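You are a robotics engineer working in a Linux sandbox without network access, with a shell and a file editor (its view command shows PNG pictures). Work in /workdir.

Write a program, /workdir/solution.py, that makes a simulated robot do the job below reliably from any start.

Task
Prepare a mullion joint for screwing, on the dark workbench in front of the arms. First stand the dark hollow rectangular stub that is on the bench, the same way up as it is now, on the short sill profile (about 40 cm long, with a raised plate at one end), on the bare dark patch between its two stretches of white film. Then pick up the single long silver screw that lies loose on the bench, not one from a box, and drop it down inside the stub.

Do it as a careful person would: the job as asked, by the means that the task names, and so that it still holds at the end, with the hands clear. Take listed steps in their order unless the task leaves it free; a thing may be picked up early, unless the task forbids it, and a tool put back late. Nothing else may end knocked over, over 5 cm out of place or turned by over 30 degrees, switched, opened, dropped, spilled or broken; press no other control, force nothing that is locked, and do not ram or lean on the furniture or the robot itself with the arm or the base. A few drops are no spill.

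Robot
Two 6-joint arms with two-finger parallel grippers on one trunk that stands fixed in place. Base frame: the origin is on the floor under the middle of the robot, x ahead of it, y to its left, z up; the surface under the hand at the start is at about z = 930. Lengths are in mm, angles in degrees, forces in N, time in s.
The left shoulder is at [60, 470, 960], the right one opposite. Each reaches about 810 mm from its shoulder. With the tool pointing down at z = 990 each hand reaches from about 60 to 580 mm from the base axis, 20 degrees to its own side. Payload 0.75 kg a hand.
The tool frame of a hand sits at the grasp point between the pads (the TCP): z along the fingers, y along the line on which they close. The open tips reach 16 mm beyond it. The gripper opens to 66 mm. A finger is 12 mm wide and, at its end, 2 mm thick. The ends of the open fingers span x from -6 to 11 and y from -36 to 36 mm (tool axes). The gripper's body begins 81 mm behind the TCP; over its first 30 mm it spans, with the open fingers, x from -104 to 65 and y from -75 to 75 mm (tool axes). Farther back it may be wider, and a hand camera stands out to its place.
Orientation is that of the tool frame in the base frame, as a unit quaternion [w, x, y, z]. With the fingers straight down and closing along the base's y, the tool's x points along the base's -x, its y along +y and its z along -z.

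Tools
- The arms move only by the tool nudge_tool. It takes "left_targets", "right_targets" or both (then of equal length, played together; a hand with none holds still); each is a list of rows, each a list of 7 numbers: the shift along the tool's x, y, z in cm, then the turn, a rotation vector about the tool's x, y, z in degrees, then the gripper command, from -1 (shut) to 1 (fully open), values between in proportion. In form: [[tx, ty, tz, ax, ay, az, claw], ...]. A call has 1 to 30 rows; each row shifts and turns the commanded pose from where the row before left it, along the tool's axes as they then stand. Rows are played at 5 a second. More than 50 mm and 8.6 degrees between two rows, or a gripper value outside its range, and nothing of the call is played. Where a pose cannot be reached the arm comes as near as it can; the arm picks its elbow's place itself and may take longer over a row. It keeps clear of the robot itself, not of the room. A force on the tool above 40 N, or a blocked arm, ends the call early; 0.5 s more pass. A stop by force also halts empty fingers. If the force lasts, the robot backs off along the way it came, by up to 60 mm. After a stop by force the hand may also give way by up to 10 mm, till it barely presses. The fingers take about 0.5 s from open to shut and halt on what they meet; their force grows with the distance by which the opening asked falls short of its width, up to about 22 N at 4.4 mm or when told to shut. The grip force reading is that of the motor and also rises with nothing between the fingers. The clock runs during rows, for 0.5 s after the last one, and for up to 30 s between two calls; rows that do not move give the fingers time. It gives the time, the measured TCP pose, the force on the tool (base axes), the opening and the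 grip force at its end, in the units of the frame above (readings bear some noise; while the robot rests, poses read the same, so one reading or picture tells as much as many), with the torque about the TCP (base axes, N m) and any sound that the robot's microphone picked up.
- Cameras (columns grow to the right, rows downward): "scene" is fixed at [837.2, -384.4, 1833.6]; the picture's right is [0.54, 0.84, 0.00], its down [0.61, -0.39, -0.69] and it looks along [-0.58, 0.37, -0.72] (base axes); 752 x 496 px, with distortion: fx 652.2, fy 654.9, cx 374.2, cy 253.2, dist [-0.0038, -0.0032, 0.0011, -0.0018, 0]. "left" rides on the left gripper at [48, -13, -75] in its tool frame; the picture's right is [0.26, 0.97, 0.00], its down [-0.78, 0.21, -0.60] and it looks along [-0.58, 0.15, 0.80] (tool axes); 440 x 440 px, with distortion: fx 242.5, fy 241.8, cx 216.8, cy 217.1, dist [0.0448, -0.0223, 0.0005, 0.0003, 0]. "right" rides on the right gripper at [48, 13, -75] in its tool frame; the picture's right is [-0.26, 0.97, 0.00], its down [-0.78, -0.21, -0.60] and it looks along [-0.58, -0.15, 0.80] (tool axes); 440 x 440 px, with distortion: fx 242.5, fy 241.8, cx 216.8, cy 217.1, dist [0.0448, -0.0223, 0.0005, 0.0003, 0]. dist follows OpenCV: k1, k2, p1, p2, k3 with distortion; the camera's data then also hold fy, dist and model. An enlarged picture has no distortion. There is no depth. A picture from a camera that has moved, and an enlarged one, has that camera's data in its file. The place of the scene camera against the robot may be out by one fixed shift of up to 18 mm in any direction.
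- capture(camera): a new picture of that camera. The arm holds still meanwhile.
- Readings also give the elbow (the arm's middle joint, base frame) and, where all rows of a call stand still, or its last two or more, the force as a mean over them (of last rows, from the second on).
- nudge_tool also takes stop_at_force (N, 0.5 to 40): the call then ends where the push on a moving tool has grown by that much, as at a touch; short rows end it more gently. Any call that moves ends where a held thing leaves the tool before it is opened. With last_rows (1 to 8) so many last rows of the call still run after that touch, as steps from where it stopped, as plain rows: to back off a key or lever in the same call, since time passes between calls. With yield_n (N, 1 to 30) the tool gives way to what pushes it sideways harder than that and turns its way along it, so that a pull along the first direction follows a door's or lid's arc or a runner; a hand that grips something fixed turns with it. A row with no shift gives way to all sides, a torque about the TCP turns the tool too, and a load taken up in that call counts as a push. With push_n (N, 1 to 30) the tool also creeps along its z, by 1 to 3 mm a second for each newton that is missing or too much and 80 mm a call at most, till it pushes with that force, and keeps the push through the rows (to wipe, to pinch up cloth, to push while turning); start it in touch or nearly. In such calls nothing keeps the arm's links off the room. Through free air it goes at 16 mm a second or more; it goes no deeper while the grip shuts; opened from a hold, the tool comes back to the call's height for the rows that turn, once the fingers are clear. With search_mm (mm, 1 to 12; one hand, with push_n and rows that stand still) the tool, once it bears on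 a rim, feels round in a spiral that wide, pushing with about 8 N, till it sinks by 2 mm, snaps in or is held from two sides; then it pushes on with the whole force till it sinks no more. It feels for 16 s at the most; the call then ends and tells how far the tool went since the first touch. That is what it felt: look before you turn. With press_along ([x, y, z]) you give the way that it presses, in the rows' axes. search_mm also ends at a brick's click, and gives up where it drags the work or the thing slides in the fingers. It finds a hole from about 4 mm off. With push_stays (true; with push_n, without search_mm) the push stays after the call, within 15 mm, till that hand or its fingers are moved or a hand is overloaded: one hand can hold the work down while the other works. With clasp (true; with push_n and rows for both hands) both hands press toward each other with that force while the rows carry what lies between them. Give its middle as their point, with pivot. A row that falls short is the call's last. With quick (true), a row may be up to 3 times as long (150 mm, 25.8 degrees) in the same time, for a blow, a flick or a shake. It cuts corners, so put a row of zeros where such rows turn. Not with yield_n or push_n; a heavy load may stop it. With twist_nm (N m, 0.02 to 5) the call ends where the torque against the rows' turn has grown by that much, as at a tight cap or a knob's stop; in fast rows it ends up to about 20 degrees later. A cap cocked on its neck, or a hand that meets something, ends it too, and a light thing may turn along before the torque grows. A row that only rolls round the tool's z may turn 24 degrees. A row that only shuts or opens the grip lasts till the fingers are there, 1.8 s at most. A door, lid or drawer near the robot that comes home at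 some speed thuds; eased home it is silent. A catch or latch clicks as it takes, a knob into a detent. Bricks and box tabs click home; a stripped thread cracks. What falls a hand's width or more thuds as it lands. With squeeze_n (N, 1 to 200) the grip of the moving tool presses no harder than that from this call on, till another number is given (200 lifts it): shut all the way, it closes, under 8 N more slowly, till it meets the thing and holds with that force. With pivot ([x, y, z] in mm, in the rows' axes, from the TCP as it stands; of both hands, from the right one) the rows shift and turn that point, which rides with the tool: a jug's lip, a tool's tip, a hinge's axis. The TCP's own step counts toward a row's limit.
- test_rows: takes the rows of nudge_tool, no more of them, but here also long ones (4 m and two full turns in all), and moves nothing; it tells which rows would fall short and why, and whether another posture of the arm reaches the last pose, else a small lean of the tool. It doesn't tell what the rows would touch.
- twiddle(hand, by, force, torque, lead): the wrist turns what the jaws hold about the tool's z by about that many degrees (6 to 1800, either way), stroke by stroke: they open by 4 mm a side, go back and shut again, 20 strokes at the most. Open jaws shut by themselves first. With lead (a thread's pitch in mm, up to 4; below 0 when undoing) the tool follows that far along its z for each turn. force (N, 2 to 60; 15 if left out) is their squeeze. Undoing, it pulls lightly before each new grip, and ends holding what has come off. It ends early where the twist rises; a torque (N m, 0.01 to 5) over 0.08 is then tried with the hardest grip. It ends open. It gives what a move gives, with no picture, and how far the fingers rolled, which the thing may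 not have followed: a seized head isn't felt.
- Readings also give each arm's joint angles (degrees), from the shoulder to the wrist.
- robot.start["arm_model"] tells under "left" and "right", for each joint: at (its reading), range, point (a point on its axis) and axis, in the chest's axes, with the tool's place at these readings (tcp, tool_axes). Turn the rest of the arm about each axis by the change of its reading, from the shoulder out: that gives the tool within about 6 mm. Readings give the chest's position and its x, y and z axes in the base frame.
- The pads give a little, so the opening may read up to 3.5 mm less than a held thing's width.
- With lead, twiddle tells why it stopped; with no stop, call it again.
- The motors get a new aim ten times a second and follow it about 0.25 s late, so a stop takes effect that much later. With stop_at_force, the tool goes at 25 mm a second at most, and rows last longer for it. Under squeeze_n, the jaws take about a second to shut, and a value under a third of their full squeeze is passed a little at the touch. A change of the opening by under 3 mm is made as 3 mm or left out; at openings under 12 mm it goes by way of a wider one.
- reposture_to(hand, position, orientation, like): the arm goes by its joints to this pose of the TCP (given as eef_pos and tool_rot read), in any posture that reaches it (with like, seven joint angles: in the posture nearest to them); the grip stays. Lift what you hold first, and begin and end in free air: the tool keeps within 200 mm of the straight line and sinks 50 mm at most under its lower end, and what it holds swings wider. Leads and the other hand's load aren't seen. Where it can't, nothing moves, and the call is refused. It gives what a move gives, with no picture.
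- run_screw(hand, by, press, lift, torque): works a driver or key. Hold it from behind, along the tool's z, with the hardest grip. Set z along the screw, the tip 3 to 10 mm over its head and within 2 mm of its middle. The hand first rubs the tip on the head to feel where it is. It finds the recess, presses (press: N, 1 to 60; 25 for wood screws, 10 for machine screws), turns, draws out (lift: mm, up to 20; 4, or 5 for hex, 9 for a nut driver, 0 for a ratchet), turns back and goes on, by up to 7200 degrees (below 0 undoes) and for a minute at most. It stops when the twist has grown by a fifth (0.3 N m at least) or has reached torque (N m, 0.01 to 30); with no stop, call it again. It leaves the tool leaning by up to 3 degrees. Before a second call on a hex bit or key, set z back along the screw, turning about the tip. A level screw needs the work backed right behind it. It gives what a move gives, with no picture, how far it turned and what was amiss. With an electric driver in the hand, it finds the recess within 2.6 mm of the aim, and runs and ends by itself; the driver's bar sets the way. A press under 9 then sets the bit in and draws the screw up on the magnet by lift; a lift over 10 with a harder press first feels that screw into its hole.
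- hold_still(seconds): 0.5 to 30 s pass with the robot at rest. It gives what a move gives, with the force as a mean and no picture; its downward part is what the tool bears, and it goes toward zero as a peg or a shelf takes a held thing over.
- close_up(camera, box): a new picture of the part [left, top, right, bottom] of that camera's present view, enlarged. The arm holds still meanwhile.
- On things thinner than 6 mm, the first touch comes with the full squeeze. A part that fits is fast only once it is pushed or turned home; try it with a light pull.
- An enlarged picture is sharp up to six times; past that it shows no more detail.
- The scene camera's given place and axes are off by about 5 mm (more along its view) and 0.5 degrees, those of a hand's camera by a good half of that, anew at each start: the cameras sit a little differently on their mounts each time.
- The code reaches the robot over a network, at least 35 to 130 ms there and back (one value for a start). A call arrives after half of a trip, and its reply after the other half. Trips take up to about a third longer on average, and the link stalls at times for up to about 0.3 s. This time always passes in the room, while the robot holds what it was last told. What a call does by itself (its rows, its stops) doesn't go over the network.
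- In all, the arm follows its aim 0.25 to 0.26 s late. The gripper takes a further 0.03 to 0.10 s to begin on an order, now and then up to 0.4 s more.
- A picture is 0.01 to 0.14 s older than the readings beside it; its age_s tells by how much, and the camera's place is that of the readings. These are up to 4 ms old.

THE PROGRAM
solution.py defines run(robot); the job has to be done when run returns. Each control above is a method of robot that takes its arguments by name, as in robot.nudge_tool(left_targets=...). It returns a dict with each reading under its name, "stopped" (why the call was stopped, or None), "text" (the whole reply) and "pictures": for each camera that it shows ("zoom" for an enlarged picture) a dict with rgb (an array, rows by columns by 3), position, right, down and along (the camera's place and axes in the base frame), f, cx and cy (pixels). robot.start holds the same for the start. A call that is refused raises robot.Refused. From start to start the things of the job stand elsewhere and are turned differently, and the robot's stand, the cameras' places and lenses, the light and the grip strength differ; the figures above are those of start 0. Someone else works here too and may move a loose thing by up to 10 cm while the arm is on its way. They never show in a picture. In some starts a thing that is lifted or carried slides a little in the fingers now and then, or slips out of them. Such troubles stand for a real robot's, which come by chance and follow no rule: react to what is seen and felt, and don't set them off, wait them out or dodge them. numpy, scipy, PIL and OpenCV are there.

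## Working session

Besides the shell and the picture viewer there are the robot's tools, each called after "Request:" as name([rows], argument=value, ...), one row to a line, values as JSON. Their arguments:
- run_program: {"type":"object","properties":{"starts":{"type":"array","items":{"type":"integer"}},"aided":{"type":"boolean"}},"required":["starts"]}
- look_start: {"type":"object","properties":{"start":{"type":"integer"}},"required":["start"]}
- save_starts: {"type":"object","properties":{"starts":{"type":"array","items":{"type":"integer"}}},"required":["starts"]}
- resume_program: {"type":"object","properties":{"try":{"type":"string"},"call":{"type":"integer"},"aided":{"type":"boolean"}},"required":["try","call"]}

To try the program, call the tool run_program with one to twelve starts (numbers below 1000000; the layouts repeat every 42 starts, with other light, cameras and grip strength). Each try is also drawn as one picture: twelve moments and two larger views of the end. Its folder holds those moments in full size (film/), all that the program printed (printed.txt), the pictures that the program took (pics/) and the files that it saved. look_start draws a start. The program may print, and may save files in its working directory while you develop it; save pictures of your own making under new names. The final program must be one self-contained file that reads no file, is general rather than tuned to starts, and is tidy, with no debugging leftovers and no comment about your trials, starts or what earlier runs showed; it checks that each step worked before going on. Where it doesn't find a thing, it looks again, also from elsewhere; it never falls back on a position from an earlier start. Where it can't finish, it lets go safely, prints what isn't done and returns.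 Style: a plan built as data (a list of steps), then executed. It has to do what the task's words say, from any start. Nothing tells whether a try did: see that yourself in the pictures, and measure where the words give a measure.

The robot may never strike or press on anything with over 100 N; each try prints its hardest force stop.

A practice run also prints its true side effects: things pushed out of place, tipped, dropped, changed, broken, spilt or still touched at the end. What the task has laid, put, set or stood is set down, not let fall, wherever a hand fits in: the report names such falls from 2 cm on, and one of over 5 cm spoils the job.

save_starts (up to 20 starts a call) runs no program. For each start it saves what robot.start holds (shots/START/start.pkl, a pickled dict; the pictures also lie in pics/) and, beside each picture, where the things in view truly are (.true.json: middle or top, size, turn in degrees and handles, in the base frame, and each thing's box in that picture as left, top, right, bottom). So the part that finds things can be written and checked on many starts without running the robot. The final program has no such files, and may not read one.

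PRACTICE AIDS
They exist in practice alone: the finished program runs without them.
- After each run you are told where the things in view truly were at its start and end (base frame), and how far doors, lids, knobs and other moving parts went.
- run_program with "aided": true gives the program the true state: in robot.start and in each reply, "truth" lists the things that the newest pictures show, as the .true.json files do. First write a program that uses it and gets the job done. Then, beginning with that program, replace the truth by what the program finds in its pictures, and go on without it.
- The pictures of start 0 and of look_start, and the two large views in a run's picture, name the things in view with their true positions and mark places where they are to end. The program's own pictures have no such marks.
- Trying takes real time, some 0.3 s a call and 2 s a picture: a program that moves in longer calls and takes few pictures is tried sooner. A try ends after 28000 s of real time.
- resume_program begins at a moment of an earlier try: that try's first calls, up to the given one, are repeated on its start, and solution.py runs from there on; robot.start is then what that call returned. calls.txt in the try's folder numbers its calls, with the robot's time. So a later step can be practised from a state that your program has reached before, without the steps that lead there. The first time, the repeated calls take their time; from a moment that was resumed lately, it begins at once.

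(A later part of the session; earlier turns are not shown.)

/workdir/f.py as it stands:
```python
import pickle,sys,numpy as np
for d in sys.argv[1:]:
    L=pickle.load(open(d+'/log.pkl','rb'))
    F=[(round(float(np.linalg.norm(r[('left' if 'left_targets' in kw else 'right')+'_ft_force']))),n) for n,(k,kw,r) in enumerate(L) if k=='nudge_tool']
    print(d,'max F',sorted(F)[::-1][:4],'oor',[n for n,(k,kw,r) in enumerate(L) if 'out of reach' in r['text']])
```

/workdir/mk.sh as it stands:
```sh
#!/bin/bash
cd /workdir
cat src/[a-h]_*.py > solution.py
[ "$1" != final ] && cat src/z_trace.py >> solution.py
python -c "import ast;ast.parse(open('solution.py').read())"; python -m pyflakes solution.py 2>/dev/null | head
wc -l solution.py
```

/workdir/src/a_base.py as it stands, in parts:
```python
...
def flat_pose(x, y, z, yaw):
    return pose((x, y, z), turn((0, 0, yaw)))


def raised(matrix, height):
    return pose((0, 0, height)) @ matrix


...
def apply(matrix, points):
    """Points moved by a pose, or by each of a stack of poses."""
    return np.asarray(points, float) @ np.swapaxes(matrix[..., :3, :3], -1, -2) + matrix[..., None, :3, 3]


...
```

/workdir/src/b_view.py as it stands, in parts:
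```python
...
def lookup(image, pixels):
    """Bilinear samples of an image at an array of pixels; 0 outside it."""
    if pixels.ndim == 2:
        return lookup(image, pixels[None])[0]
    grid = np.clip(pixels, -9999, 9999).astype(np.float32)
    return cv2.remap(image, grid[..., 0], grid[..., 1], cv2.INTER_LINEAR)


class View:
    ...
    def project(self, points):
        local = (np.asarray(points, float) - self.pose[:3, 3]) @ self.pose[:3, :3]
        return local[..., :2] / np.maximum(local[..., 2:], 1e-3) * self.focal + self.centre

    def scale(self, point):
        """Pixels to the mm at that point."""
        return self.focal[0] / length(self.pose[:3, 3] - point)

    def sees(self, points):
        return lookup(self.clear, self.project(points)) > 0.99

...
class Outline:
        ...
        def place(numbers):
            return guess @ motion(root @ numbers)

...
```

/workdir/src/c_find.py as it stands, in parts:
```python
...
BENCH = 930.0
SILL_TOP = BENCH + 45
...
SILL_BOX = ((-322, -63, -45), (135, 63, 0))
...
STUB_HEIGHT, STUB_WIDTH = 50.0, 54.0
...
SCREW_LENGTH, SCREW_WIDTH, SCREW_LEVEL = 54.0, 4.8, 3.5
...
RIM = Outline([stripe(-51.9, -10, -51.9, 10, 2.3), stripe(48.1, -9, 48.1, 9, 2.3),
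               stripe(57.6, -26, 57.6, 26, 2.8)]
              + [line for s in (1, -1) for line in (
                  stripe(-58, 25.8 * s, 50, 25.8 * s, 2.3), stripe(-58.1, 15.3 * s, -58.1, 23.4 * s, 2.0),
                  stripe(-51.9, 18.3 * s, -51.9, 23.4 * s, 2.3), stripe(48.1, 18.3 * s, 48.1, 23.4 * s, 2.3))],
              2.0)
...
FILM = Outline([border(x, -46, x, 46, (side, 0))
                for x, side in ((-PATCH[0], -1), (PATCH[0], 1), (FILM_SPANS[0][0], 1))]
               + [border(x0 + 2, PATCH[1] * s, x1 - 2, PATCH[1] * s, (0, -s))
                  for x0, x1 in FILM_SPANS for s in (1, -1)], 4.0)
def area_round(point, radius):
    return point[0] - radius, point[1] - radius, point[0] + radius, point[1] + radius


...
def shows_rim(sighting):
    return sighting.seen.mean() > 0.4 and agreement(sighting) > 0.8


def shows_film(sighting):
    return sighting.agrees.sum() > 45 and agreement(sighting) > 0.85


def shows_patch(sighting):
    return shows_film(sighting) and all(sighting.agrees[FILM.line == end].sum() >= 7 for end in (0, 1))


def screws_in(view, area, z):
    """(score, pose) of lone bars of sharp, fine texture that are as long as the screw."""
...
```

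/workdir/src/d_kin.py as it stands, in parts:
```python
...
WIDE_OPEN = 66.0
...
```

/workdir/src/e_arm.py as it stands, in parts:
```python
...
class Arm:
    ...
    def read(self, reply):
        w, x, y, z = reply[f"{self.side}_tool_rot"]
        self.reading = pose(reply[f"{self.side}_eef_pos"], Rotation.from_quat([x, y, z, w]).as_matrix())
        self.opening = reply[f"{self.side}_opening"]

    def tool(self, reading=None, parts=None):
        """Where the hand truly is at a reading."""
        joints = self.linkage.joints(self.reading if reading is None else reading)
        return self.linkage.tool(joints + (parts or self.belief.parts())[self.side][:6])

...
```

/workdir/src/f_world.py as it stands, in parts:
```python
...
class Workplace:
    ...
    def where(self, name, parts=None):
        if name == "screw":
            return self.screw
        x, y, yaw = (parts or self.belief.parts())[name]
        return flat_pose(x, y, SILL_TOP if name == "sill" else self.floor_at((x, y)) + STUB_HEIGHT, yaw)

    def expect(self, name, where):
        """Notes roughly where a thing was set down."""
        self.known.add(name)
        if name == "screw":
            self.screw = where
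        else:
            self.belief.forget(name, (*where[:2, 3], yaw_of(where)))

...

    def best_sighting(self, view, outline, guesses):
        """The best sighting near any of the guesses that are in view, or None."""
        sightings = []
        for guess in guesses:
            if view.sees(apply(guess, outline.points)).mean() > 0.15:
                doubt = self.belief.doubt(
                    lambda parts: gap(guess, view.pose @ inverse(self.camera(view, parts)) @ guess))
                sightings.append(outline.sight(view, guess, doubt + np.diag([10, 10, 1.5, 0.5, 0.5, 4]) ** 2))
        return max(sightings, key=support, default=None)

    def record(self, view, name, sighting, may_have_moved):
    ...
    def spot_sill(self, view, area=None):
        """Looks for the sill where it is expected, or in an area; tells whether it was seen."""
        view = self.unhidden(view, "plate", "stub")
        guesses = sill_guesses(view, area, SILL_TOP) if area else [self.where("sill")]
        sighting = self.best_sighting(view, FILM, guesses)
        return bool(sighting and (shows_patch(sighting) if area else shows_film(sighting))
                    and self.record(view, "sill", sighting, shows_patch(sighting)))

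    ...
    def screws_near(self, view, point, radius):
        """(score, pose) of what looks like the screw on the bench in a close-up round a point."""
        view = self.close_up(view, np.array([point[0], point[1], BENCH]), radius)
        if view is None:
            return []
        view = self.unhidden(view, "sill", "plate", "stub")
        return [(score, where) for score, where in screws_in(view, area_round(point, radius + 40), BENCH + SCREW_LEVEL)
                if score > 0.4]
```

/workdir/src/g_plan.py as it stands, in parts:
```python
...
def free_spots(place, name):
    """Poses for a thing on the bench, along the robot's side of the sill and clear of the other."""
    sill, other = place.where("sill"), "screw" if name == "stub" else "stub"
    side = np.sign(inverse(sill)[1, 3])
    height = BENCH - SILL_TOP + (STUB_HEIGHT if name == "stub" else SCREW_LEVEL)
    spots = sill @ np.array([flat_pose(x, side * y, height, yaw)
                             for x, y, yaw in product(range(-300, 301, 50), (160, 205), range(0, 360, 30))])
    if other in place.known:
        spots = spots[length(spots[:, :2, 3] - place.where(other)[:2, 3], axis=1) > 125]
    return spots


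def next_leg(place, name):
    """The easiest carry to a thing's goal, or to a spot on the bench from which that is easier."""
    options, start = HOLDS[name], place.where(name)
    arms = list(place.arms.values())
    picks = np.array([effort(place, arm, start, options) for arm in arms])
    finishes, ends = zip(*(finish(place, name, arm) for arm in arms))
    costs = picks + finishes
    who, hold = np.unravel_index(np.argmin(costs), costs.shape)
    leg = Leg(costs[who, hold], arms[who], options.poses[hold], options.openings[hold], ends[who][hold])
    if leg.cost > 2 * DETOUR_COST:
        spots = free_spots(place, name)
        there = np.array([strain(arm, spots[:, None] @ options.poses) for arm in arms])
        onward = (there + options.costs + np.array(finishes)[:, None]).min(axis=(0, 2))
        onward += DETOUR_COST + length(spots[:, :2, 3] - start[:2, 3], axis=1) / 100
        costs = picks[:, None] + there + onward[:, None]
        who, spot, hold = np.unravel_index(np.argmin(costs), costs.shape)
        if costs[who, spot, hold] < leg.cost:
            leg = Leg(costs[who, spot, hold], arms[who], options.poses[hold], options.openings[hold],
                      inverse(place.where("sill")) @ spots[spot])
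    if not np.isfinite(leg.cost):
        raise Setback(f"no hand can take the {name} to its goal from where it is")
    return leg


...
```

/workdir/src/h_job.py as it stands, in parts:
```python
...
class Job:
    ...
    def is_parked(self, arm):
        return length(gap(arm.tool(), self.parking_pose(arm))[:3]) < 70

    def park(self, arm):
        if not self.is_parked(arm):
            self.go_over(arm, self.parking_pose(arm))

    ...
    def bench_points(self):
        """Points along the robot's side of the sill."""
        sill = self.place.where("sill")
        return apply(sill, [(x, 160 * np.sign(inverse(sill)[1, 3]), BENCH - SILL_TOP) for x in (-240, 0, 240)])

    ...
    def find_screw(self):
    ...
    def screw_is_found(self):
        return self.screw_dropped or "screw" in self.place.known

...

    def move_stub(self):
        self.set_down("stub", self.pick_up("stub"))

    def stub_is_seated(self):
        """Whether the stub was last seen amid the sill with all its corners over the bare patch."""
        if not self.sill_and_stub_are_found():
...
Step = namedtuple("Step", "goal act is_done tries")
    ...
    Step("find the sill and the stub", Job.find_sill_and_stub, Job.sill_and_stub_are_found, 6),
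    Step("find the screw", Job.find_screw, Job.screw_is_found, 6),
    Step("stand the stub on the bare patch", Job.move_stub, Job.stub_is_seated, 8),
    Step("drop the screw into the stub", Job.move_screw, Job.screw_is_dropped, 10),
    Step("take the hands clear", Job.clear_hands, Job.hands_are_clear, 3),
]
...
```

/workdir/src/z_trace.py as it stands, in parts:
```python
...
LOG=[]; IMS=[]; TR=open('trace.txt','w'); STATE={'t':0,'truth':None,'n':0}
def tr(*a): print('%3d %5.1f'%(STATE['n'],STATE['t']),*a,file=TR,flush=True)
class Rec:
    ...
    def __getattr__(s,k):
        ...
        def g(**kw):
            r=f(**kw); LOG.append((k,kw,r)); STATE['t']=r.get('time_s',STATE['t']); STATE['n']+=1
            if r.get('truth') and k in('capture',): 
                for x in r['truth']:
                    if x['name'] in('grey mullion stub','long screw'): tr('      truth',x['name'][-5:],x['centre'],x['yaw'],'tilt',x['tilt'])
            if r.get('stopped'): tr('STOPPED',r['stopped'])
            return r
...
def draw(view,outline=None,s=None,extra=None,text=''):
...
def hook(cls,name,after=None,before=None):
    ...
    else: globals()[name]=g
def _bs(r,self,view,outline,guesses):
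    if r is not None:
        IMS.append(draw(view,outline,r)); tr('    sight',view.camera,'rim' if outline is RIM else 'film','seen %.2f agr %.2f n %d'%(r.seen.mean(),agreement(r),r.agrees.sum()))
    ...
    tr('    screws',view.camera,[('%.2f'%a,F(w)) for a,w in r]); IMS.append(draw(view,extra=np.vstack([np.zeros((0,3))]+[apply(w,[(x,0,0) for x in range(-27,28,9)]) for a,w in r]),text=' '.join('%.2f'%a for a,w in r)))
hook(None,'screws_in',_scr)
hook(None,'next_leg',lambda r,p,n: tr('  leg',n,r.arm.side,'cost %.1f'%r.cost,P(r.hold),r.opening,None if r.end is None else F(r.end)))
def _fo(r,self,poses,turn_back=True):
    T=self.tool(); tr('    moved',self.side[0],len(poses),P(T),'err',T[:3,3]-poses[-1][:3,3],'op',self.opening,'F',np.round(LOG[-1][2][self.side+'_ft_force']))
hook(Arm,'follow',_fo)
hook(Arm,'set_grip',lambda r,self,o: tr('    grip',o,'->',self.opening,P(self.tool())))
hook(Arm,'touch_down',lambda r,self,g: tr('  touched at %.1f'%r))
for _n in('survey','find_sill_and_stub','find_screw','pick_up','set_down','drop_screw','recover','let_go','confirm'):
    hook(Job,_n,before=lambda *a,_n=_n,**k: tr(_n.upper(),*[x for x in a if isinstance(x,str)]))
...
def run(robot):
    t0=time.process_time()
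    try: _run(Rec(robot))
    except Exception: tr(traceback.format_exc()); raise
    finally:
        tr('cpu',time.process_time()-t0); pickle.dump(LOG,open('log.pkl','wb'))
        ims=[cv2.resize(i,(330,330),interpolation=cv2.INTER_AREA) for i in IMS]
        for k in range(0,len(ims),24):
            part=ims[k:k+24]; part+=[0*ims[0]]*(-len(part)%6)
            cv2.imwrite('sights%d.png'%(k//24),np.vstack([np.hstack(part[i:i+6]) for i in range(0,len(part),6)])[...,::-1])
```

```bash
cd /workdir; python - <<'EOF'
def sub(f,a,b):
    s=open(f).read(); assert s.count(a)==1,(f,a,s.count(a)); open(f,'w').write(s.replace(a,b))
f='src/f_world.py'
sub(f,'''    def best_sighting(self, view, outline, guesses):
        """The best sighting near any of the guesses that are in view, or None."""''','''    def best_sighting(self, view, outline, guesses, convinces):
        """The best convincing sighting near any of the guesses that are in view, or None."""''')
sub(f,'return max(sightings, key=support, default=None)','return max(filter(convinces, sightings), key=support, default=None)')
sub(f,'''        sighting = self.best_sighting(view, FILM, guesses)
        return bool(sighting and (shows_patch(sighting) if area else shows_film(sighting))
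                    and self.record(view, "sill", sighting, shows_patch(sighting)))''','''        sighting = self.best_sighting(view, FILM, guesses, shows_patch if area else shows_film)
        return bool(sighting and self.record(view, "sill", sighting, shows_patch(sighting)))''')
sub(f,'''        sighting = self.best_sighting(
            view, RIM, [guess @ flat_pose(0, 0, 0, flip) for guess in guesses for flip in (0, 180)])
        return bool(sighting and shows_rim(sighting) and self.record(view, "stub", sighting, True))''','''        guesses += [guess @ flat_pose(0, 0, 0, 180) for guess in guesses]
        sighting = self.best_sighting(view, RIM, guesses, shows_rim)
        return bool(sighting and self.record(view, "stub", sighting, True))''')
sub(f,'''        return [(score, where) for score, where in screws_in(view, area_round(point, radius + 40), BENCH + SCREW_LEVEL)
                if score > 0.4]''','''        found = screws_in(view, area_round(point, radius + 40), BENCH + SCREW_LEVEL)
        return [(score, where) for score, where in found
                if score > 0.5 and (inverse(self.near_side()) @ where)[1, 3] > SILL_BOX[1][1] - 8]''')
sub(f,'''    def expect(self''','''    def near_side(self):
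        """A frame on the bench under the patch, with x along the sill and y toward the robot."""
        sill = raised(self.where("sill"), BENCH - SILL_TOP)
        return sill @ flat_pose(0, 0, 0, 0 if inverse(sill)[1, 3] > 0 else 180)

    def expect(self''')
f='src/g_plan.py'
sub(f,'''    sill, other = place.where("sill"), "screw" if name == "stub" else "stub"
    side = np.sign(inverse(sill)[1, 3])
    height = BENCH - SILL_TOP + (STUB_HEIGHT if name == "stub" else SCREW_LEVEL)
    spots = sill @ np.array([flat_pose(x, side * y, height, yaw)
                             for x, y, yaw in product(range(-300, 301, 50), (160, 205), range(0, 360, 30))])
''','''    other, height = ("screw", STUB_HEIGHT) if name == "stub" else ("stub", SCREW_LEVEL)
    spots = place.near_side() @ np.array([
        flat_pose(x, y, height, yaw) for x, y, yaw in product(range(-300, 301, 50), (160, 205), range(0, 360, 30))])
''')
sub(f,'''    if not np.isfinite(leg.cost):
        raise''','''    if not np.isfinite(leg.cost):
        place.known.discard(name)
        raise''')
f='src/h_job.py'
sub(f,'''        sill = self.place.where("sill")
        return apply(sill, [(x, 160 * np.sign(inverse(sill)[1, 3]), BENCH - SILL_TOP) for x in (-240, 0, 240)])''','''        return apply(self.place.near_side(), [(x, 160, 0) for x in (-240, 0, 240)])''')
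sub(f,'''    def move_stub(self):
''','''    def move_stub(self):
        if not self.screw_is_found():
            self.find_screw()
        self.screw_dropped = False
''')
sub(f,'''            if not self.is_parked(arm):
                with suppress''','''            if arm.tool()[2, 3] < SILL_TOP + 100 or arm.grip < WIDE_OPEN:
                with suppress''')
sub(f,'''    Step("find the screw", Job.find_screw, Job.screw_is_found, 6),
    Step("stand the stub on the bare patch", Job.move_stub, Job.stub_is_seated, 8),
''','''    Step("stand the stub on the bare patch", Job.move_stub, Job.stub_is_seated, 8),
    Step("find the screw", Job.find_screw, Job.screw_is_found, 6),
''')
f='src/z_trace.py'
sub(f,'def _bs(r,self,view,outline,guesses):\n','def _bs(r,self,view,outline,guesses,c):\n    if r is None and any(view.sees(apply(g,outline.points)).mean()>0.3 for g in guesses): IMS.append(draw(view,extra=apply(guesses[0],outline.points),text="NONE")); tr("    nosight",view.camera,"rim" if outline is RIM else "film")\n')
sub(f,"hook(None,'screws_in',_scr)","""hook(None,'screws_in',_scr)
CROPS=[]
def _crop(r,view,area,z):
    for a,w in r:
        if a>0.25:
            x,y=np.meshgrid(np.arange(-45,45,.25),np.arange(-20,20,.25)); px=view.project(apply(w,np.stack([x,y,0*x],-1)))
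            CROPS.append((STATE['n'],view.camera,a,w,view.scale(w[:3,3]),STATE['truth'],lookup(view.gray,px),lookup(view.clear,px)>.99,view.pose))
hook(None,'screws_in',_crop)""")
sub(f,"if x['name'] in('grey mullion stub','long screw'): tr(","if x['name']=='long screw': STATE['truth']=x\n                    if x['name'] in('grey mullion stub','long screw'): tr(")
sub(f,"pickle.dump(LOG,open('log.pkl','wb'))","pickle.dump(LOG,open('log.pkl','wb')); pickle.dump(CROPS,open('crops.pkl','wb'))")
EOF
./mk.sh; df -h /workdir | tail -1; du -sh runs; cat > s.sh <<'EOF'
#!/bin/bash
# short summary of a run's trace
for d in "$@"; do echo "== $d $(python f.py $d | cut -d' ' -f2-) touch: $(grep -o 'touched at .*' $d/trace.txt | cut -d' ' -f3 | tr '\n' ' ') nosight $(grep -c nosight $d/trace.txt)";  grep -E 'STOPPED|RECOVER|Trace|Error' $d/trace.txt | cut -c1-110; done
EOF
```

```text
1344 solution.py
/dev/vda        252G  2.6G   79G   4% /
908M	runs
```

Request:
run_program(starts=[33,34,30,10,15,38,36,28], aided=true)

```text
start 33: the program ran to its end; ended at 236 s after 114 calls; force stops 0; side effects: none; picture: runs/015_start33/film.png
truly, at the start (base frame, mm): grey mullion stub middle [487.0, 107.0, 955.0], turned 94.0 degrees; sill profile top top [650.0, 40.0, 975.0], turned 180.0 degrees; long screw middle [549.0, -149.0, 934.0], turned 148.0 degrees; grey mullion stub bore top [487.0, 103.0, 930.0], turned 94.0 degrees; scrap tin middle [660.0, -530.0, 960.0], turned -180.0 degrees; grey air screwdriver direction switch middle [660.0, -390.0, 953.0], slid to 0.0 (shut 0.0, open 12.0); aluminium scrap middle [660.0, -530.0, 939.0], turned -90.0 degrees; aluminium scrap middle [660.0, -549.0, 939.0], turned -90.0 degrees; sill end channel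 middle [648.0, 154.0, 959.0], slid to 9.0 (shut 0.0, open 20.0)
truly, at the end (base frame, mm): grey mullion stub middle [654.0, 55.0, 1000.0], turned 169.0 degrees; sill profile top top [650.0, 40.0, 975.0], turned 180.0 degrees; long screw middle [669.0, 53.0, 979.0], turned -12.0 degrees; grey mullion stub bore top [658.0, 54.0, 975.0], turned 169.0 degrees; scrap tin middle [660.0, -530.0, 960.0], turned -180.0 degrees; grey air screwdriver direction switch middle [660.0, -390.0, 953.0], slid to 0.0 (shut 0.0, open 12.0); aluminium scrap middle [660.0, -530.0, 939.0], turned -90.0 degrees; aluminium scrap middle [660.0, -549.0, 939.0], turned -90.0 degrees
truly, parts that move: grey air screwdriver direction switch slides from 0 (shut) to 12 (open) mm: 0 at the start, 0 to 0 on the way, 0 at the end; sill end channel slides from 0 (shut) to 20 (open) mm: 9 at the start, 9 to 9 on the way, 9 at the end; grey air screwdriver spindle turns from 0 (shut) to 360 (open) degrees: 0 at the start, 0 to 0 on the way, 0 at the end; grey air screwdriver trigger slides from 0 (shut) to 6 (open) mm: -0 at the start, -0 to -0 on the way, -0 at the end; second connector far cheek slides from 0 (shut) to 3 (open) mm: 3.2 at the start, 3.2 to 3.2 on the way, 3.2 at the end; spray bottle trigger turns from 0 (shut) to 20 (open) degrees: -0 at the start, -0 to -0 on the way, -0 at the end
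Done: find the sill and the stub
Done: stand the stub on the bare patch
Done: find the screw
Done: drop the screw into the stub
Done: take the hands clear

start 34: the program ran to its end; ended at 119 s after 65 calls; force stops 0; side effects: none; picture: runs/015_start34/film.png
truly, at the start (base frame, mm): grey mullion stub middle [403.0, -179.0, 955.0], turned 2.0 degrees; sill profile top top [650.0, -60.0, 975.0], turned 180.0 degrees; long screw middle [505.0, -240.0, 934.0], turned -33.0 degrees; rear sill screw middle [650.0, -310.0, 964.0], turned 180.0 degrees; front sill screw middle [650.0, -250.0, 964.0], turned 180.0 degrees
truly, at the end (base frame, mm): grey mullion stub middle [652.0, -43.0, 1000.0], turned 10.0 degrees; sill profile top top [650.0, -60.0, 975.0], turned 180.0 degrees; long screw middle [658.0, -41.0, 979.0], turned 11.0 degrees; grey air screwdriver direction switch middle [660.0, -490.0, 953.0], slid to 0.0 (shut 0.0, open 12.0); rear sill screw middle [650.0, -310.0, 964.0], turned 180.0 degrees
truly, parts that move: grey air screwdriver direction switch slides from 0 (shut) to 12 (open) mm: 0 at the start, 0 to 0 on the way, 0 at the end; grey air screwdriver spindle turns from 0 (shut) to 360 (open) degrees: 0 at the start, 0 to 0 on the way, 0 at the end; sill end channel slides from 0 (shut) to 20 (open) mm: 9 at the start, 9 to 9 on the way, 9 at the end; grey air screwdriver trigger slides from 0 (shut) to 6 (open) mm: -0 at the start, -0 to -0 on the way, -0 at the end; spray bottle trigger turns from 0 (shut) to 20 (open) degrees: -0 at the start, -0 to -0 on the way, -0 at the end
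Done: find the sill and the stub
Done: stand the stub on the bare patch
Done: find the screw
Done: drop the screw into the stub
Done: take the hands clear

start 30: the program ran to its end; ended at 320 s after 167 calls; force stops 2, the hardest at 40 N; side effects: none; picture: runs/015_start30/film.png
truly, at the start (base frame, mm): grey mullion stub middle [354.0, 105.0, 955.0], turned -132.0 degrees; sill profile top top [550.0, 40.0, 975.0], turned 180.0 degrees; long screw middle [461.0, -128.0, 934.0], turned -90.0 degrees; grey mullion stub bore top [357.0, 108.0, 930.0], turned -132.0 degrees; sill end channel middle [548.0, 154.0, 959.0], slid to 9.0 (shut 0.0, open 20.0); scrap tin middle [560.0, -530.0, 960.0], turned -180.0 degrees; grey air screwdriver direction switch middle [560.0, -390.0, 953.0], slid to 0.0 (shut 0.0, open 12.0); aluminium scrap middle [560.0, -549.0, 939.0], turned -90.0 degrees; grey air screwdriver middle [673.0, -359.0, 947.0], turned 90.0 degrees; black-topped battery middle [575.0, -673.0, 953.0], turned -95.0 degrees; second connector screw middle [630.0, 300.0, 959.0], turned to 1800.0 degrees (shut 0.0, open 1800.0); short sill profile middle [550.0, -50.0, 952.0], turned 180.0 degrees; grey air screwdriver trigger middle [624.0, -356.0, 950.0], slid to -0.0 (shut 0.0, open 6.0); second connector far cheek middle [630.0, 281.0, 947.0], slid to 3.2 (shut 0.0, open 3.0); grey air screwdriver spindle middle [585.0, -269.0, 951.0], turned to 0.0 degrees (shut 0.0, open 360.0); rear sill screw middle [550.0, -210.0, 964.0], turned 180.0 degrees
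truly, at the end (base frame, mm): grey mullion stub middle [554.0, 54.0, 1000.0], turned -6.0 degrees; sill profile top top [550.0, 40.0, 975.0], turned 180.0 degrees; long screw middle [548.0, 53.0, 979.0], turned -6.0 degrees; grey mullion stub bore top [550.0, 54.0, 975.0], turned -6.0 degrees; scrap tin middle [560.0, -530.0, 960.0], turned -180.0 degrees; grey air screwdriver direction switch middle [560.0, -390.0, 953.0], slid to 0.0 (shut 0.0, open 12.0); aluminium scrap middle [560.0, -549.0, 939.0], turned -90.0 degrees; grey air screwdriver middle [673.0, -359.0, 947.0], turned 90.0 degrees; black-topped battery middle [575.0, -673.0, 953.0], turned -95.0 degrees; grey air screwdriver trigger middle [624.0, -356.0, 950.0], slid to -0.0 (shut 0.0, open 6.0); grey air screwdriver spindle middle [585.0, -269.0, 951.0], turned to 0.0 degrees (shut 0.0, open 360.0); rear sill screw middle [550.0, -210.0, 964.0], turned 180.0 degrees; front sill screw middle [550.0, -150.0, 964.0], turned 180.0 degrees
truly, parts that move: sill end channel slides from 0 (shut) to 20 (open) mm: 9 at the start, 9 to 9 on the way, 9 at the end; grey air screwdriver direction switch slides from 0 (shut) to 12 (open) mm: 0 at the start, 0 to 0 on the way, 0 at the end; second connector screw turns from 0 (shut) to 1800 (open) degrees: 1800 at the start, 1800 to 1800 on the way, 1800 at the end; grey air screwdriver trigger slides from 0 (shut) to 6 (open) mm: -0 at the start, -0 to -0 on the way, -0 at the end; second connector far cheek slides from 0 (shut) to 3 (open) mm: 3.2 at the start, 3.2 to 3.2 on the way, 3.2 at the end; grey air screwdriver spindle turns from 0 (shut) to 360 (open) degrees: 0 at the start, 0 to 0 on the way, 0 at the end; second connector near cheek slides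 from 0 (shut) to 3 (open) mm: 3.2 at the start, 3.2 to 3.2 on the way, 3.2 at the end
Trying to drop the screw into the stub: stopped in row 4 (left hand): the force on the tool passed its limit at 40 N (the readings are from after the stop); the commanded pose is now the measured one
Trying to drop the screw into the stub: stopped in row 4 (left hand): the force on the tool passed its limit at 40 N (the readings are from after the stop); the commanded pose is now the measured one
Trying to drop the screw into the stub: the fingers stopped above the bench
Trying to drop the screw into the stub: the screw is not in the fingers
Trying to drop the screw into the stub: the screw is not in the fingers
Done: find the sill and the stub
Done: stand the stub on the bare patch
Done: find the screw
Done: drop the screw into the stub
Done: take the hands clear

start 10: the program ran to its end; ended at 234 s after 116 calls; force stops 0; side effects: none; picture: runs/015_start10/film.png
truly, at the start (base frame, mm): grey mullion stub middle [458.0, 123.0, 955.0], turned -125.0 degrees; sill profile top top [650.0, 140.0, 975.0], turned 180.0 degrees; long screw middle [515.0, -60.0, 934.0], turned -116.0 degrees; grey mullion stub bore top [460.0, 126.0, 930.0], turned -125.0 degrees; scrap tin middle [660.0, -430.0, 960.0], turned -180.0 degrees; black-topped battery middle [675.0, -573.0, 953.0], turned -95.0 degrees
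truly, at the end (base frame, mm): grey mullion stub middle [656.0, 156.0, 1000.0], turned -5.0 degrees; sill profile top top [650.0, 140.0, 975.0], turned 180.0 degrees; long screw middle [650.0, 156.0, 979.0], turned -7.0 degrees; grey mullion stub bore top [652.0, 156.0, 975.0], turned -5.0 degrees; scrap tin middle [660.0, -430.0, 960.0], turned -180.0 degrees
truly, parts that move: sill end channel slides from 0 (shut) to 20 (open) mm: 9 at the start, 9 to 9 on the way, 9 at the end; second connector far cheek slides from 0 (shut) to 3 (open) mm: 3.2 at the start, 3.2 to 3.2 on the way, 3.2 at the end; second connector screw turns from 0 (shut) to 1800 (open) degrees: 1800 at the start, 1800 to 1800 on the way, 1800 at the end; second connector near cheek slides from 0 (shut) to 3 (open) mm: 3.2 at the start, 3.2 to 3.2 on the way, 3.2 at the end; grey air screwdriver spindle turns from 0 (shut) to 360 (open) degrees: 0 at the start, 0 to 0 on the way, 0 at the end; grey air screwdriver direction switch slides from 0 (shut) to 12 (open) mm: 0 at the start, 0 to 0 on the way, 0 at the end; grey air screwdriver trigger slides from 0 (shut) to 6 (open) mm: -0 at the start, -0 to -0 on the way, -0 at the end; spray bottle trigger turns from 0 (shut) to 20 (open) degrees: -0 at the start, -0 to -0 on the way, -0 at the end
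Done: find the sill and the stub
Done: stand the stub on the bare patch
Done: find the screw
Done: drop the screw into the stub
Done: take the hands clear

start 15: the program ran to its end; ended at 110 s after 60 calls; force stops 0; side effects: none; picture: runs/015_start15/film.png
truly, at the start (base frame, mm): grey mullion stub middle [474.0, 124.0, 955.0], turned 163.0 degrees; sill profile top top [650.0, 140.0, 975.0], turned 180.0 degrees; long screw middle [509.0, -62.0, 934.0], turned 88.0 degrees; grey mullion stub bore top [478.0, 123.0, 930.0], turned 163.0 degrees; scrap tin middle [660.0, -430.0, 960.0], turned -180.0 degrees; aluminium scrap middle [660.0, -449.0, 939.0], turned -90.0 degrees; sill end channel middle [648.0, 254.0, 959.0], slid to 9.0 (shut 0.0, open 20.0); aluminium scrap middle [660.0, -430.0, 939.0], turned -90.0 degrees; aluminium scrap middle [660.0, -411.0, 939.0], turned -90.0 degrees; black-topped battery middle [675.0, -573.0, 953.0], turned -95.0 degrees
truly, at the end (base frame, mm): grey mullion stub middle [652.0, 152.0, 1000.0], turned 175.0 degrees; long screw middle [654.0, 150.0, 978.0], turned 168.0 degrees; grey mullion stub bore top [656.0, 152.0, 975.0], turned 175.0 degrees; scrap tin middle [660.0, -430.0, 960.0], turned -180.0 degrees; aluminium scrap middle [660.0, -449.0, 939.0], turned -90.0 degrees; aluminium scrap middle [660.0, -430.0, 939.0], turned -90.0 degrees; aluminium scrap middle [660.0, -411.0, 939.0], turned -90.0 degrees; black-topped battery middle [675.0, -573.0, 953.0], turned -95.0 degrees
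truly, parts that move: sill end channel slides from 0 (shut) to 20 (open) mm: 9 at the start, 9 to 9 on the way, 9 at the end; second connector far cheek slides from 0 (shut) to 3 (open) mm: 3.2 at the start, 3.2 to 3.2 on the way, 3.2 at the end; second connector screw turns from 0 (shut) to 1800 (open) degrees: 1800 at the start, 1800 to 1800 on the way, 1800 at the end; second connector near cheek slides from 0 (shut) to 3 (open) mm: 3.2 at the start, 3.2 to 3.2 on the way, 3.2 at the end; grey air screwdriver spindle turns from 0 (shut) to 360 (open) degrees: 0 at the start, 0 to 0 on the way, 0 at the end; grey air screwdriver direction switch slides from 0 (shut) to 12 (open) mm: 0 at the start, 0 to 0 on the way, 0 at the end; grey air screwdriver trigger slides from 0 (shut) to 6 (open) mm: -0 at the start, -0 to -0 on the way, -0 at the end
Done: find the sill and the stub
Done: stand the stub on the bare patch
Done: find the screw
Done: drop the screw into the stub
Done: take the hands clear

start 38: the program ran to its end; ended at 157 s after 75 calls; force stops 0; side effects: none; picture: runs/015_start38/film.png
truly, at the start (base frame, mm): grey mullion stub middle [349.0, 84.0, 955.0], turned 83.0 degrees; sill profile top top [600.0, 90.0, 975.0], turned 180.0 degrees; long screw middle [457.0, -122.0, 934.0], turned 76.0 degrees; grey mullion stub bore top [349.0, 80.0, 930.0], turned 83.0 degrees; sill end channel middle [598.0, 203.0, 959.0], slid to 9.0 (shut 0.0, open 20.0); front sill screw middle [600.0, -100.0, 964.0], turned 180.0 degrees; short sill profile middle [600.0, 0.0, 952.0], turned 180.0 degrees; grey air screwdriver spindle middle [635.0, -219.0, 951.0], turned to 0.0 degrees (shut 0.0, open 360.0)
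truly, at the end (base frame, mm): grey mullion stub middle [604.0, 103.0, 1000.0], turned 174.0 degrees; sill profile top top [600.0, 90.0, 975.0], turned 180.0 degrees; long screw middle [610.0, 106.0, 978.0], turned 160.0 degrees; grey mullion stub bore top [608.0, 103.0, 975.0], turned 174.0 degrees; scrap tin middle [610.0, -480.0, 960.0], turned 180.0 degrees; grey air screwdriver direction switch middle [610.0, -340.0, 953.0], slid to 0.0 (shut 0.0, open 12.0); hand screwdriver middle [695.0, 499.0, 945.0], turned -12.0 degrees; black-topped battery middle [624.0, -624.0, 953.0], turned -95.0 degrees; second connector screw middle [680.0, 350.0, 959.0], turned to 1800.0 degrees (shut 0.0, open 1800.0); second connector near cheek middle [680.0, 368.0, 947.0], slid to 3.2 (shut 0.0, open 3.0); sill end channel middle [598.0, 203.0, 959.0], slid to 9.0 (shut 0.0, open 20.0)
truly, parts that move: sill end channel slides from 0 (shut) to 20 (open) mm: 9 at the start, 9 to 9 on the way, 9 at the end; grey air screwdriver spindle turns from 0 (shut) to 360 (open) degrees: 0 at the start, 0 to 0 on the way, 0 at the end; second connector screw turns from 0 (shut) to 1800 (open) degrees: 1800 at the start, 1800 to 1800 on the way, 1800 at the end; second connector near cheek slides from 0 (shut) to 3 (open) mm: 3.2 at the start, 3.2 to 3.2 on the way, 3.2 at the end; grey air screwdriver direction switch slides from 0 (shut) to 12 (open) mm: 0 at the start, 0 to 0 on the way, 0 at the end; grey air screwdriver trigger slides from 0 (shut) to 6 (open) mm: -0 at the start, -0 to -0 on the way, -0 at the end; second connector far cheek slides from 0 (shut) to 3 (open) mm: 3.2 at the start, 3.2 to 3.2 on the way, 3.2 at the end
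Done: find the sill and the stub
Done: stand the stub on the bare patch
Done: find the screw
Done: drop the screw into the stub
Done: take the hands clear

start 36: the program ran to its end; ended at 101 s after 57 calls; force stops 0; side effects: none; picture: runs/015_start36/film.png
truly, at the start (base frame, mm): grey mullion stub middle [420.0, 311.0, 955.0], turned 101.0 degrees; sill profile top top [550.0, 240.0, 975.0], turned 180.0 degrees; long screw middle [407.0, 59.0, 934.0], turned 129.0 degrees; grey mullion stub bore top [421.0, 307.0, 930.0], turned 101.0 degrees; sill end channel middle [548.0, 354.0, 959.0], slid to 9.0 (shut 0.0, open 20.0); black-topped battery middle [575.0, -473.0, 953.0], turned -95.0 degrees; scrap tin middle [560.0, -330.0, 960.0], turned -180.0 degrees; second connector screw middle [630.0, 500.0, 959.0], turned to 1800.0 degrees (shut 0.0, open 1800.0); second connector far cheek middle [630.0, 481.0, 947.0], slid to 3.2 (shut 0.0, open 3.0); short sill profile middle [550.0, 150.0, 952.0], turned 180.0 degrees; mullion connector middle [630.0, 500.0, 945.0], turned 180.0 degrees; second connector near cheek middle [630.0, 519.0, 947.0], slid to 3.2 (shut 0.0, open 3.0); battery charger plug middle [690.0, -637.0, 1060.0], turned -180.0 degrees; grey air screwdriver direction switch middle [560.0, -190.0, 953.0], slid to 0.0 (shut 0.0, open 12.0)
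truly, at the end (base frame, mm): grey mullion stub middle [549.0, 257.0, 1000.0], turned 0.0 degrees; sill profile top top [550.0, 240.0, 975.0], turned 180.0 degrees; long screw middle [549.0, 257.0, 979.0], turned 180.0 degrees; grey mullion stub bore top [545.0, 257.0, 975.0], turned 0.0 degrees; black-topped battery middle [575.0, -473.0, 953.0], turned -95.0 degrees; sill end channel middle [548.0, 354.0, 959.0], slid to 9.0 (shut 0.0, open 20.0); scrap tin middle [560.0, -330.0, 960.0], turned -180.0 degrees; second connector screw middle [630.0, 500.0, 959.0], turned to 1800.0 degrees (shut 0.0, open 1800.0); second connector far cheek middle [630.0, 481.0, 947.0], slid to 3.2 (shut 0.0, open 3.0); second connector near cheek middle [630.0, 519.0, 947.0], slid to 3.2 (shut 0.0, open 3.0); mullion connector middle [630.0, 500.0, 945.0], turned 180.0 degrees; hand screwdriver middle [645.0, 649.0, 945.0], turned -12.0 degrees; battery charger plug middle [690.0, -637.0, 1060.0], turned -180.0 degrees; grey air screwdriver direction switch middle [560.0, -190.0, 953.0], slid to 0.0 (shut 0.0, open 12.0)
truly, parts that move: sill end channel slides from 0 (shut) to 20 (open) mm: 9 at the start, 9 to 9 on the way, 9 at the end; second connector screw turns from 0 (shut) to 1800 (open) degrees: 1800 at the start, 1800 to 1800 on the way, 1800 at the end; second connector far cheek slides from 0 (shut) to 3 (open) mm: 3.2 at the start, 3.2 to 3.2 on the way, 3.2 at the end; second connector near cheek slides from 0 (shut) to 3 (open) mm: 3.2 at the start, 3.2 to 3.2 on the way, 3.2 at the end; grey air screwdriver direction switch slides from 0 (shut) to 12 (open) mm: 0 at the start, 0 to 0 on the way, 0 at the end; grey air screwdriver spindle turns from 0 (shut)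 to 360 (open) degrees: 0 at the start, 0 to 0 on the way, 0 at the end; grey air screwdriver trigger slides from 0 (shut) to 6 (open) mm: -0 at the start, -0 to -0 on the way, -0 at the end; spray bottle trigger turns from 0 (shut) to 20 (open) degrees: -0 at the start, -0 to -0 on the way, -0 at the end
Done: find the sill and the stub
Done: stand the stub on the bare patch
Done: find the screw
Done: drop the screw into the stub
Done: take the hands clear

start 28: the program ran to its end; ended at 117 s after 64 calls; force stops 0; side effects: none; picture: runs/015_start28/film.png
truly, at the start (base frame, mm): grey mullion stub middle [374.0, -91.0, 955.0], turned -92.0 degrees; sill profile top top [550.0, 40.0, 975.0], turned 180.0 degrees; long screw middle [441.0, -166.0, 934.0], turned -40.0 degrees; grey mullion stub bore top [374.0, -87.0, 930.0], turned -92.0 degrees; rear sill screw middle [550.0, -210.0, 964.0], turned 180.0 degrees; front sill screw middle [550.0, -150.0, 964.0], turned 180.0 degrees; hand screwdriver middle [645.0, 449.0, 945.0], turned -12.0 degrees; grey air screwdriver spindle middle [585.0, -269.0, 951.0], turned to 0.0 degrees (shut 0.0, open 360.0); short sill profile middle [550.0, -50.0, 952.0], turned 180.0 degrees; grey air screwdriver direction switch middle [560.0, -390.0, 953.0], slid to 0.0 (shut 0.0, open 12.0); grey air screwdriver middle [673.0, -359.0, 947.0], turned 90.0 degrees; second connector screw middle [630.0, 300.0, 959.0], turned to 1800.0 degrees (shut 0.0, open 1800.0); grey air screwdriver trigger middle [624.0, -356.0, 950.0], slid to -0.0 (shut 0.0, open 6.0); mullion connector middle [630.0, 300.0, 945.0], turned 180.0 degrees; second connector far cheek middle [630.0, 281.0, 947.0], slid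 to 3.2 (shut 0.0, open 3.0)
truly, at the end (base frame, mm): grey mullion stub middle [554.0, 53.0, 1000.0], turned -5.0 degrees; long screw middle [545.0, 52.0, 979.0], turned -6.0 degrees; grey mullion stub bore top [550.0, 53.0, 975.0], turned -5.0 degrees; scrap tin middle [560.0, -530.0, 960.0], turned -180.0 degrees; grey air screwdriver direction switch middle [560.0, -390.0, 953.0], slid to 0.0 (shut 0.0, open 12.0); grey air screwdriver middle [673.0, -359.0, 947.0], turned 90.0 degrees; black-topped battery middle [575.0, -673.0, 953.0], turned -95.0 degrees; grey air screwdriver trigger middle [624.0, -356.0, 950.0], slid to -0.0 (shut 0.0, open 6.0); grey air screwdriver spindle middle [585.0, -269.0, 951.0], turned to 0.0 degrees (shut 0.0, open 360.0); rear sill screw middle [550.0, -210.0, 964.0], turned 180.0 degrees; second connector screw middle [630.0, 300.0, 959.0], turned to 1800.0 degrees (shut 0.0, open 1800.0); mullion connector middle [630.0, 300.0, 945.0], turned 180.0 degrees; second connector far cheek middle [630.0, 281.0, 947.0], slid to 3.2 (shut 0.0, open 3.0)
truly, parts that move: grey air screwdriver spindle turns from 0 (shut) to 360 (open) degrees: 0 at the start, 0 to 0 on the way, 0 at the end; grey air screwdriver direction switch slides from 0 (shut) to 12 (open) mm: 0 at the start, 0 to 0 on the way, 0 at the end; second connector screw turns from 0 (shut) to 1800 (open) degrees: 1800 at the start, 1800 to 1800 on the way, 1800 at the end; grey air screwdriver trigger slides from 0 (shut) to 6 (open) mm: -0 at the start, -0 to -0 on the way, -0 at the end; second connector far cheek slides from 0 (shut) to 3 (open) mm: 3.2 at the start, 3.2 to 3.2 on the way, 3.2 at the end; sill end channel slides from 0 (shut) to 20 (open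) mm: 9 at the start, 9 to 9 on the way, 9 at the end
Done: find the sill and the stub
Done: stand the stub on the bare patch
Done: find the screw
Done: drop the screw into the stub
Done: take the hands clear
```

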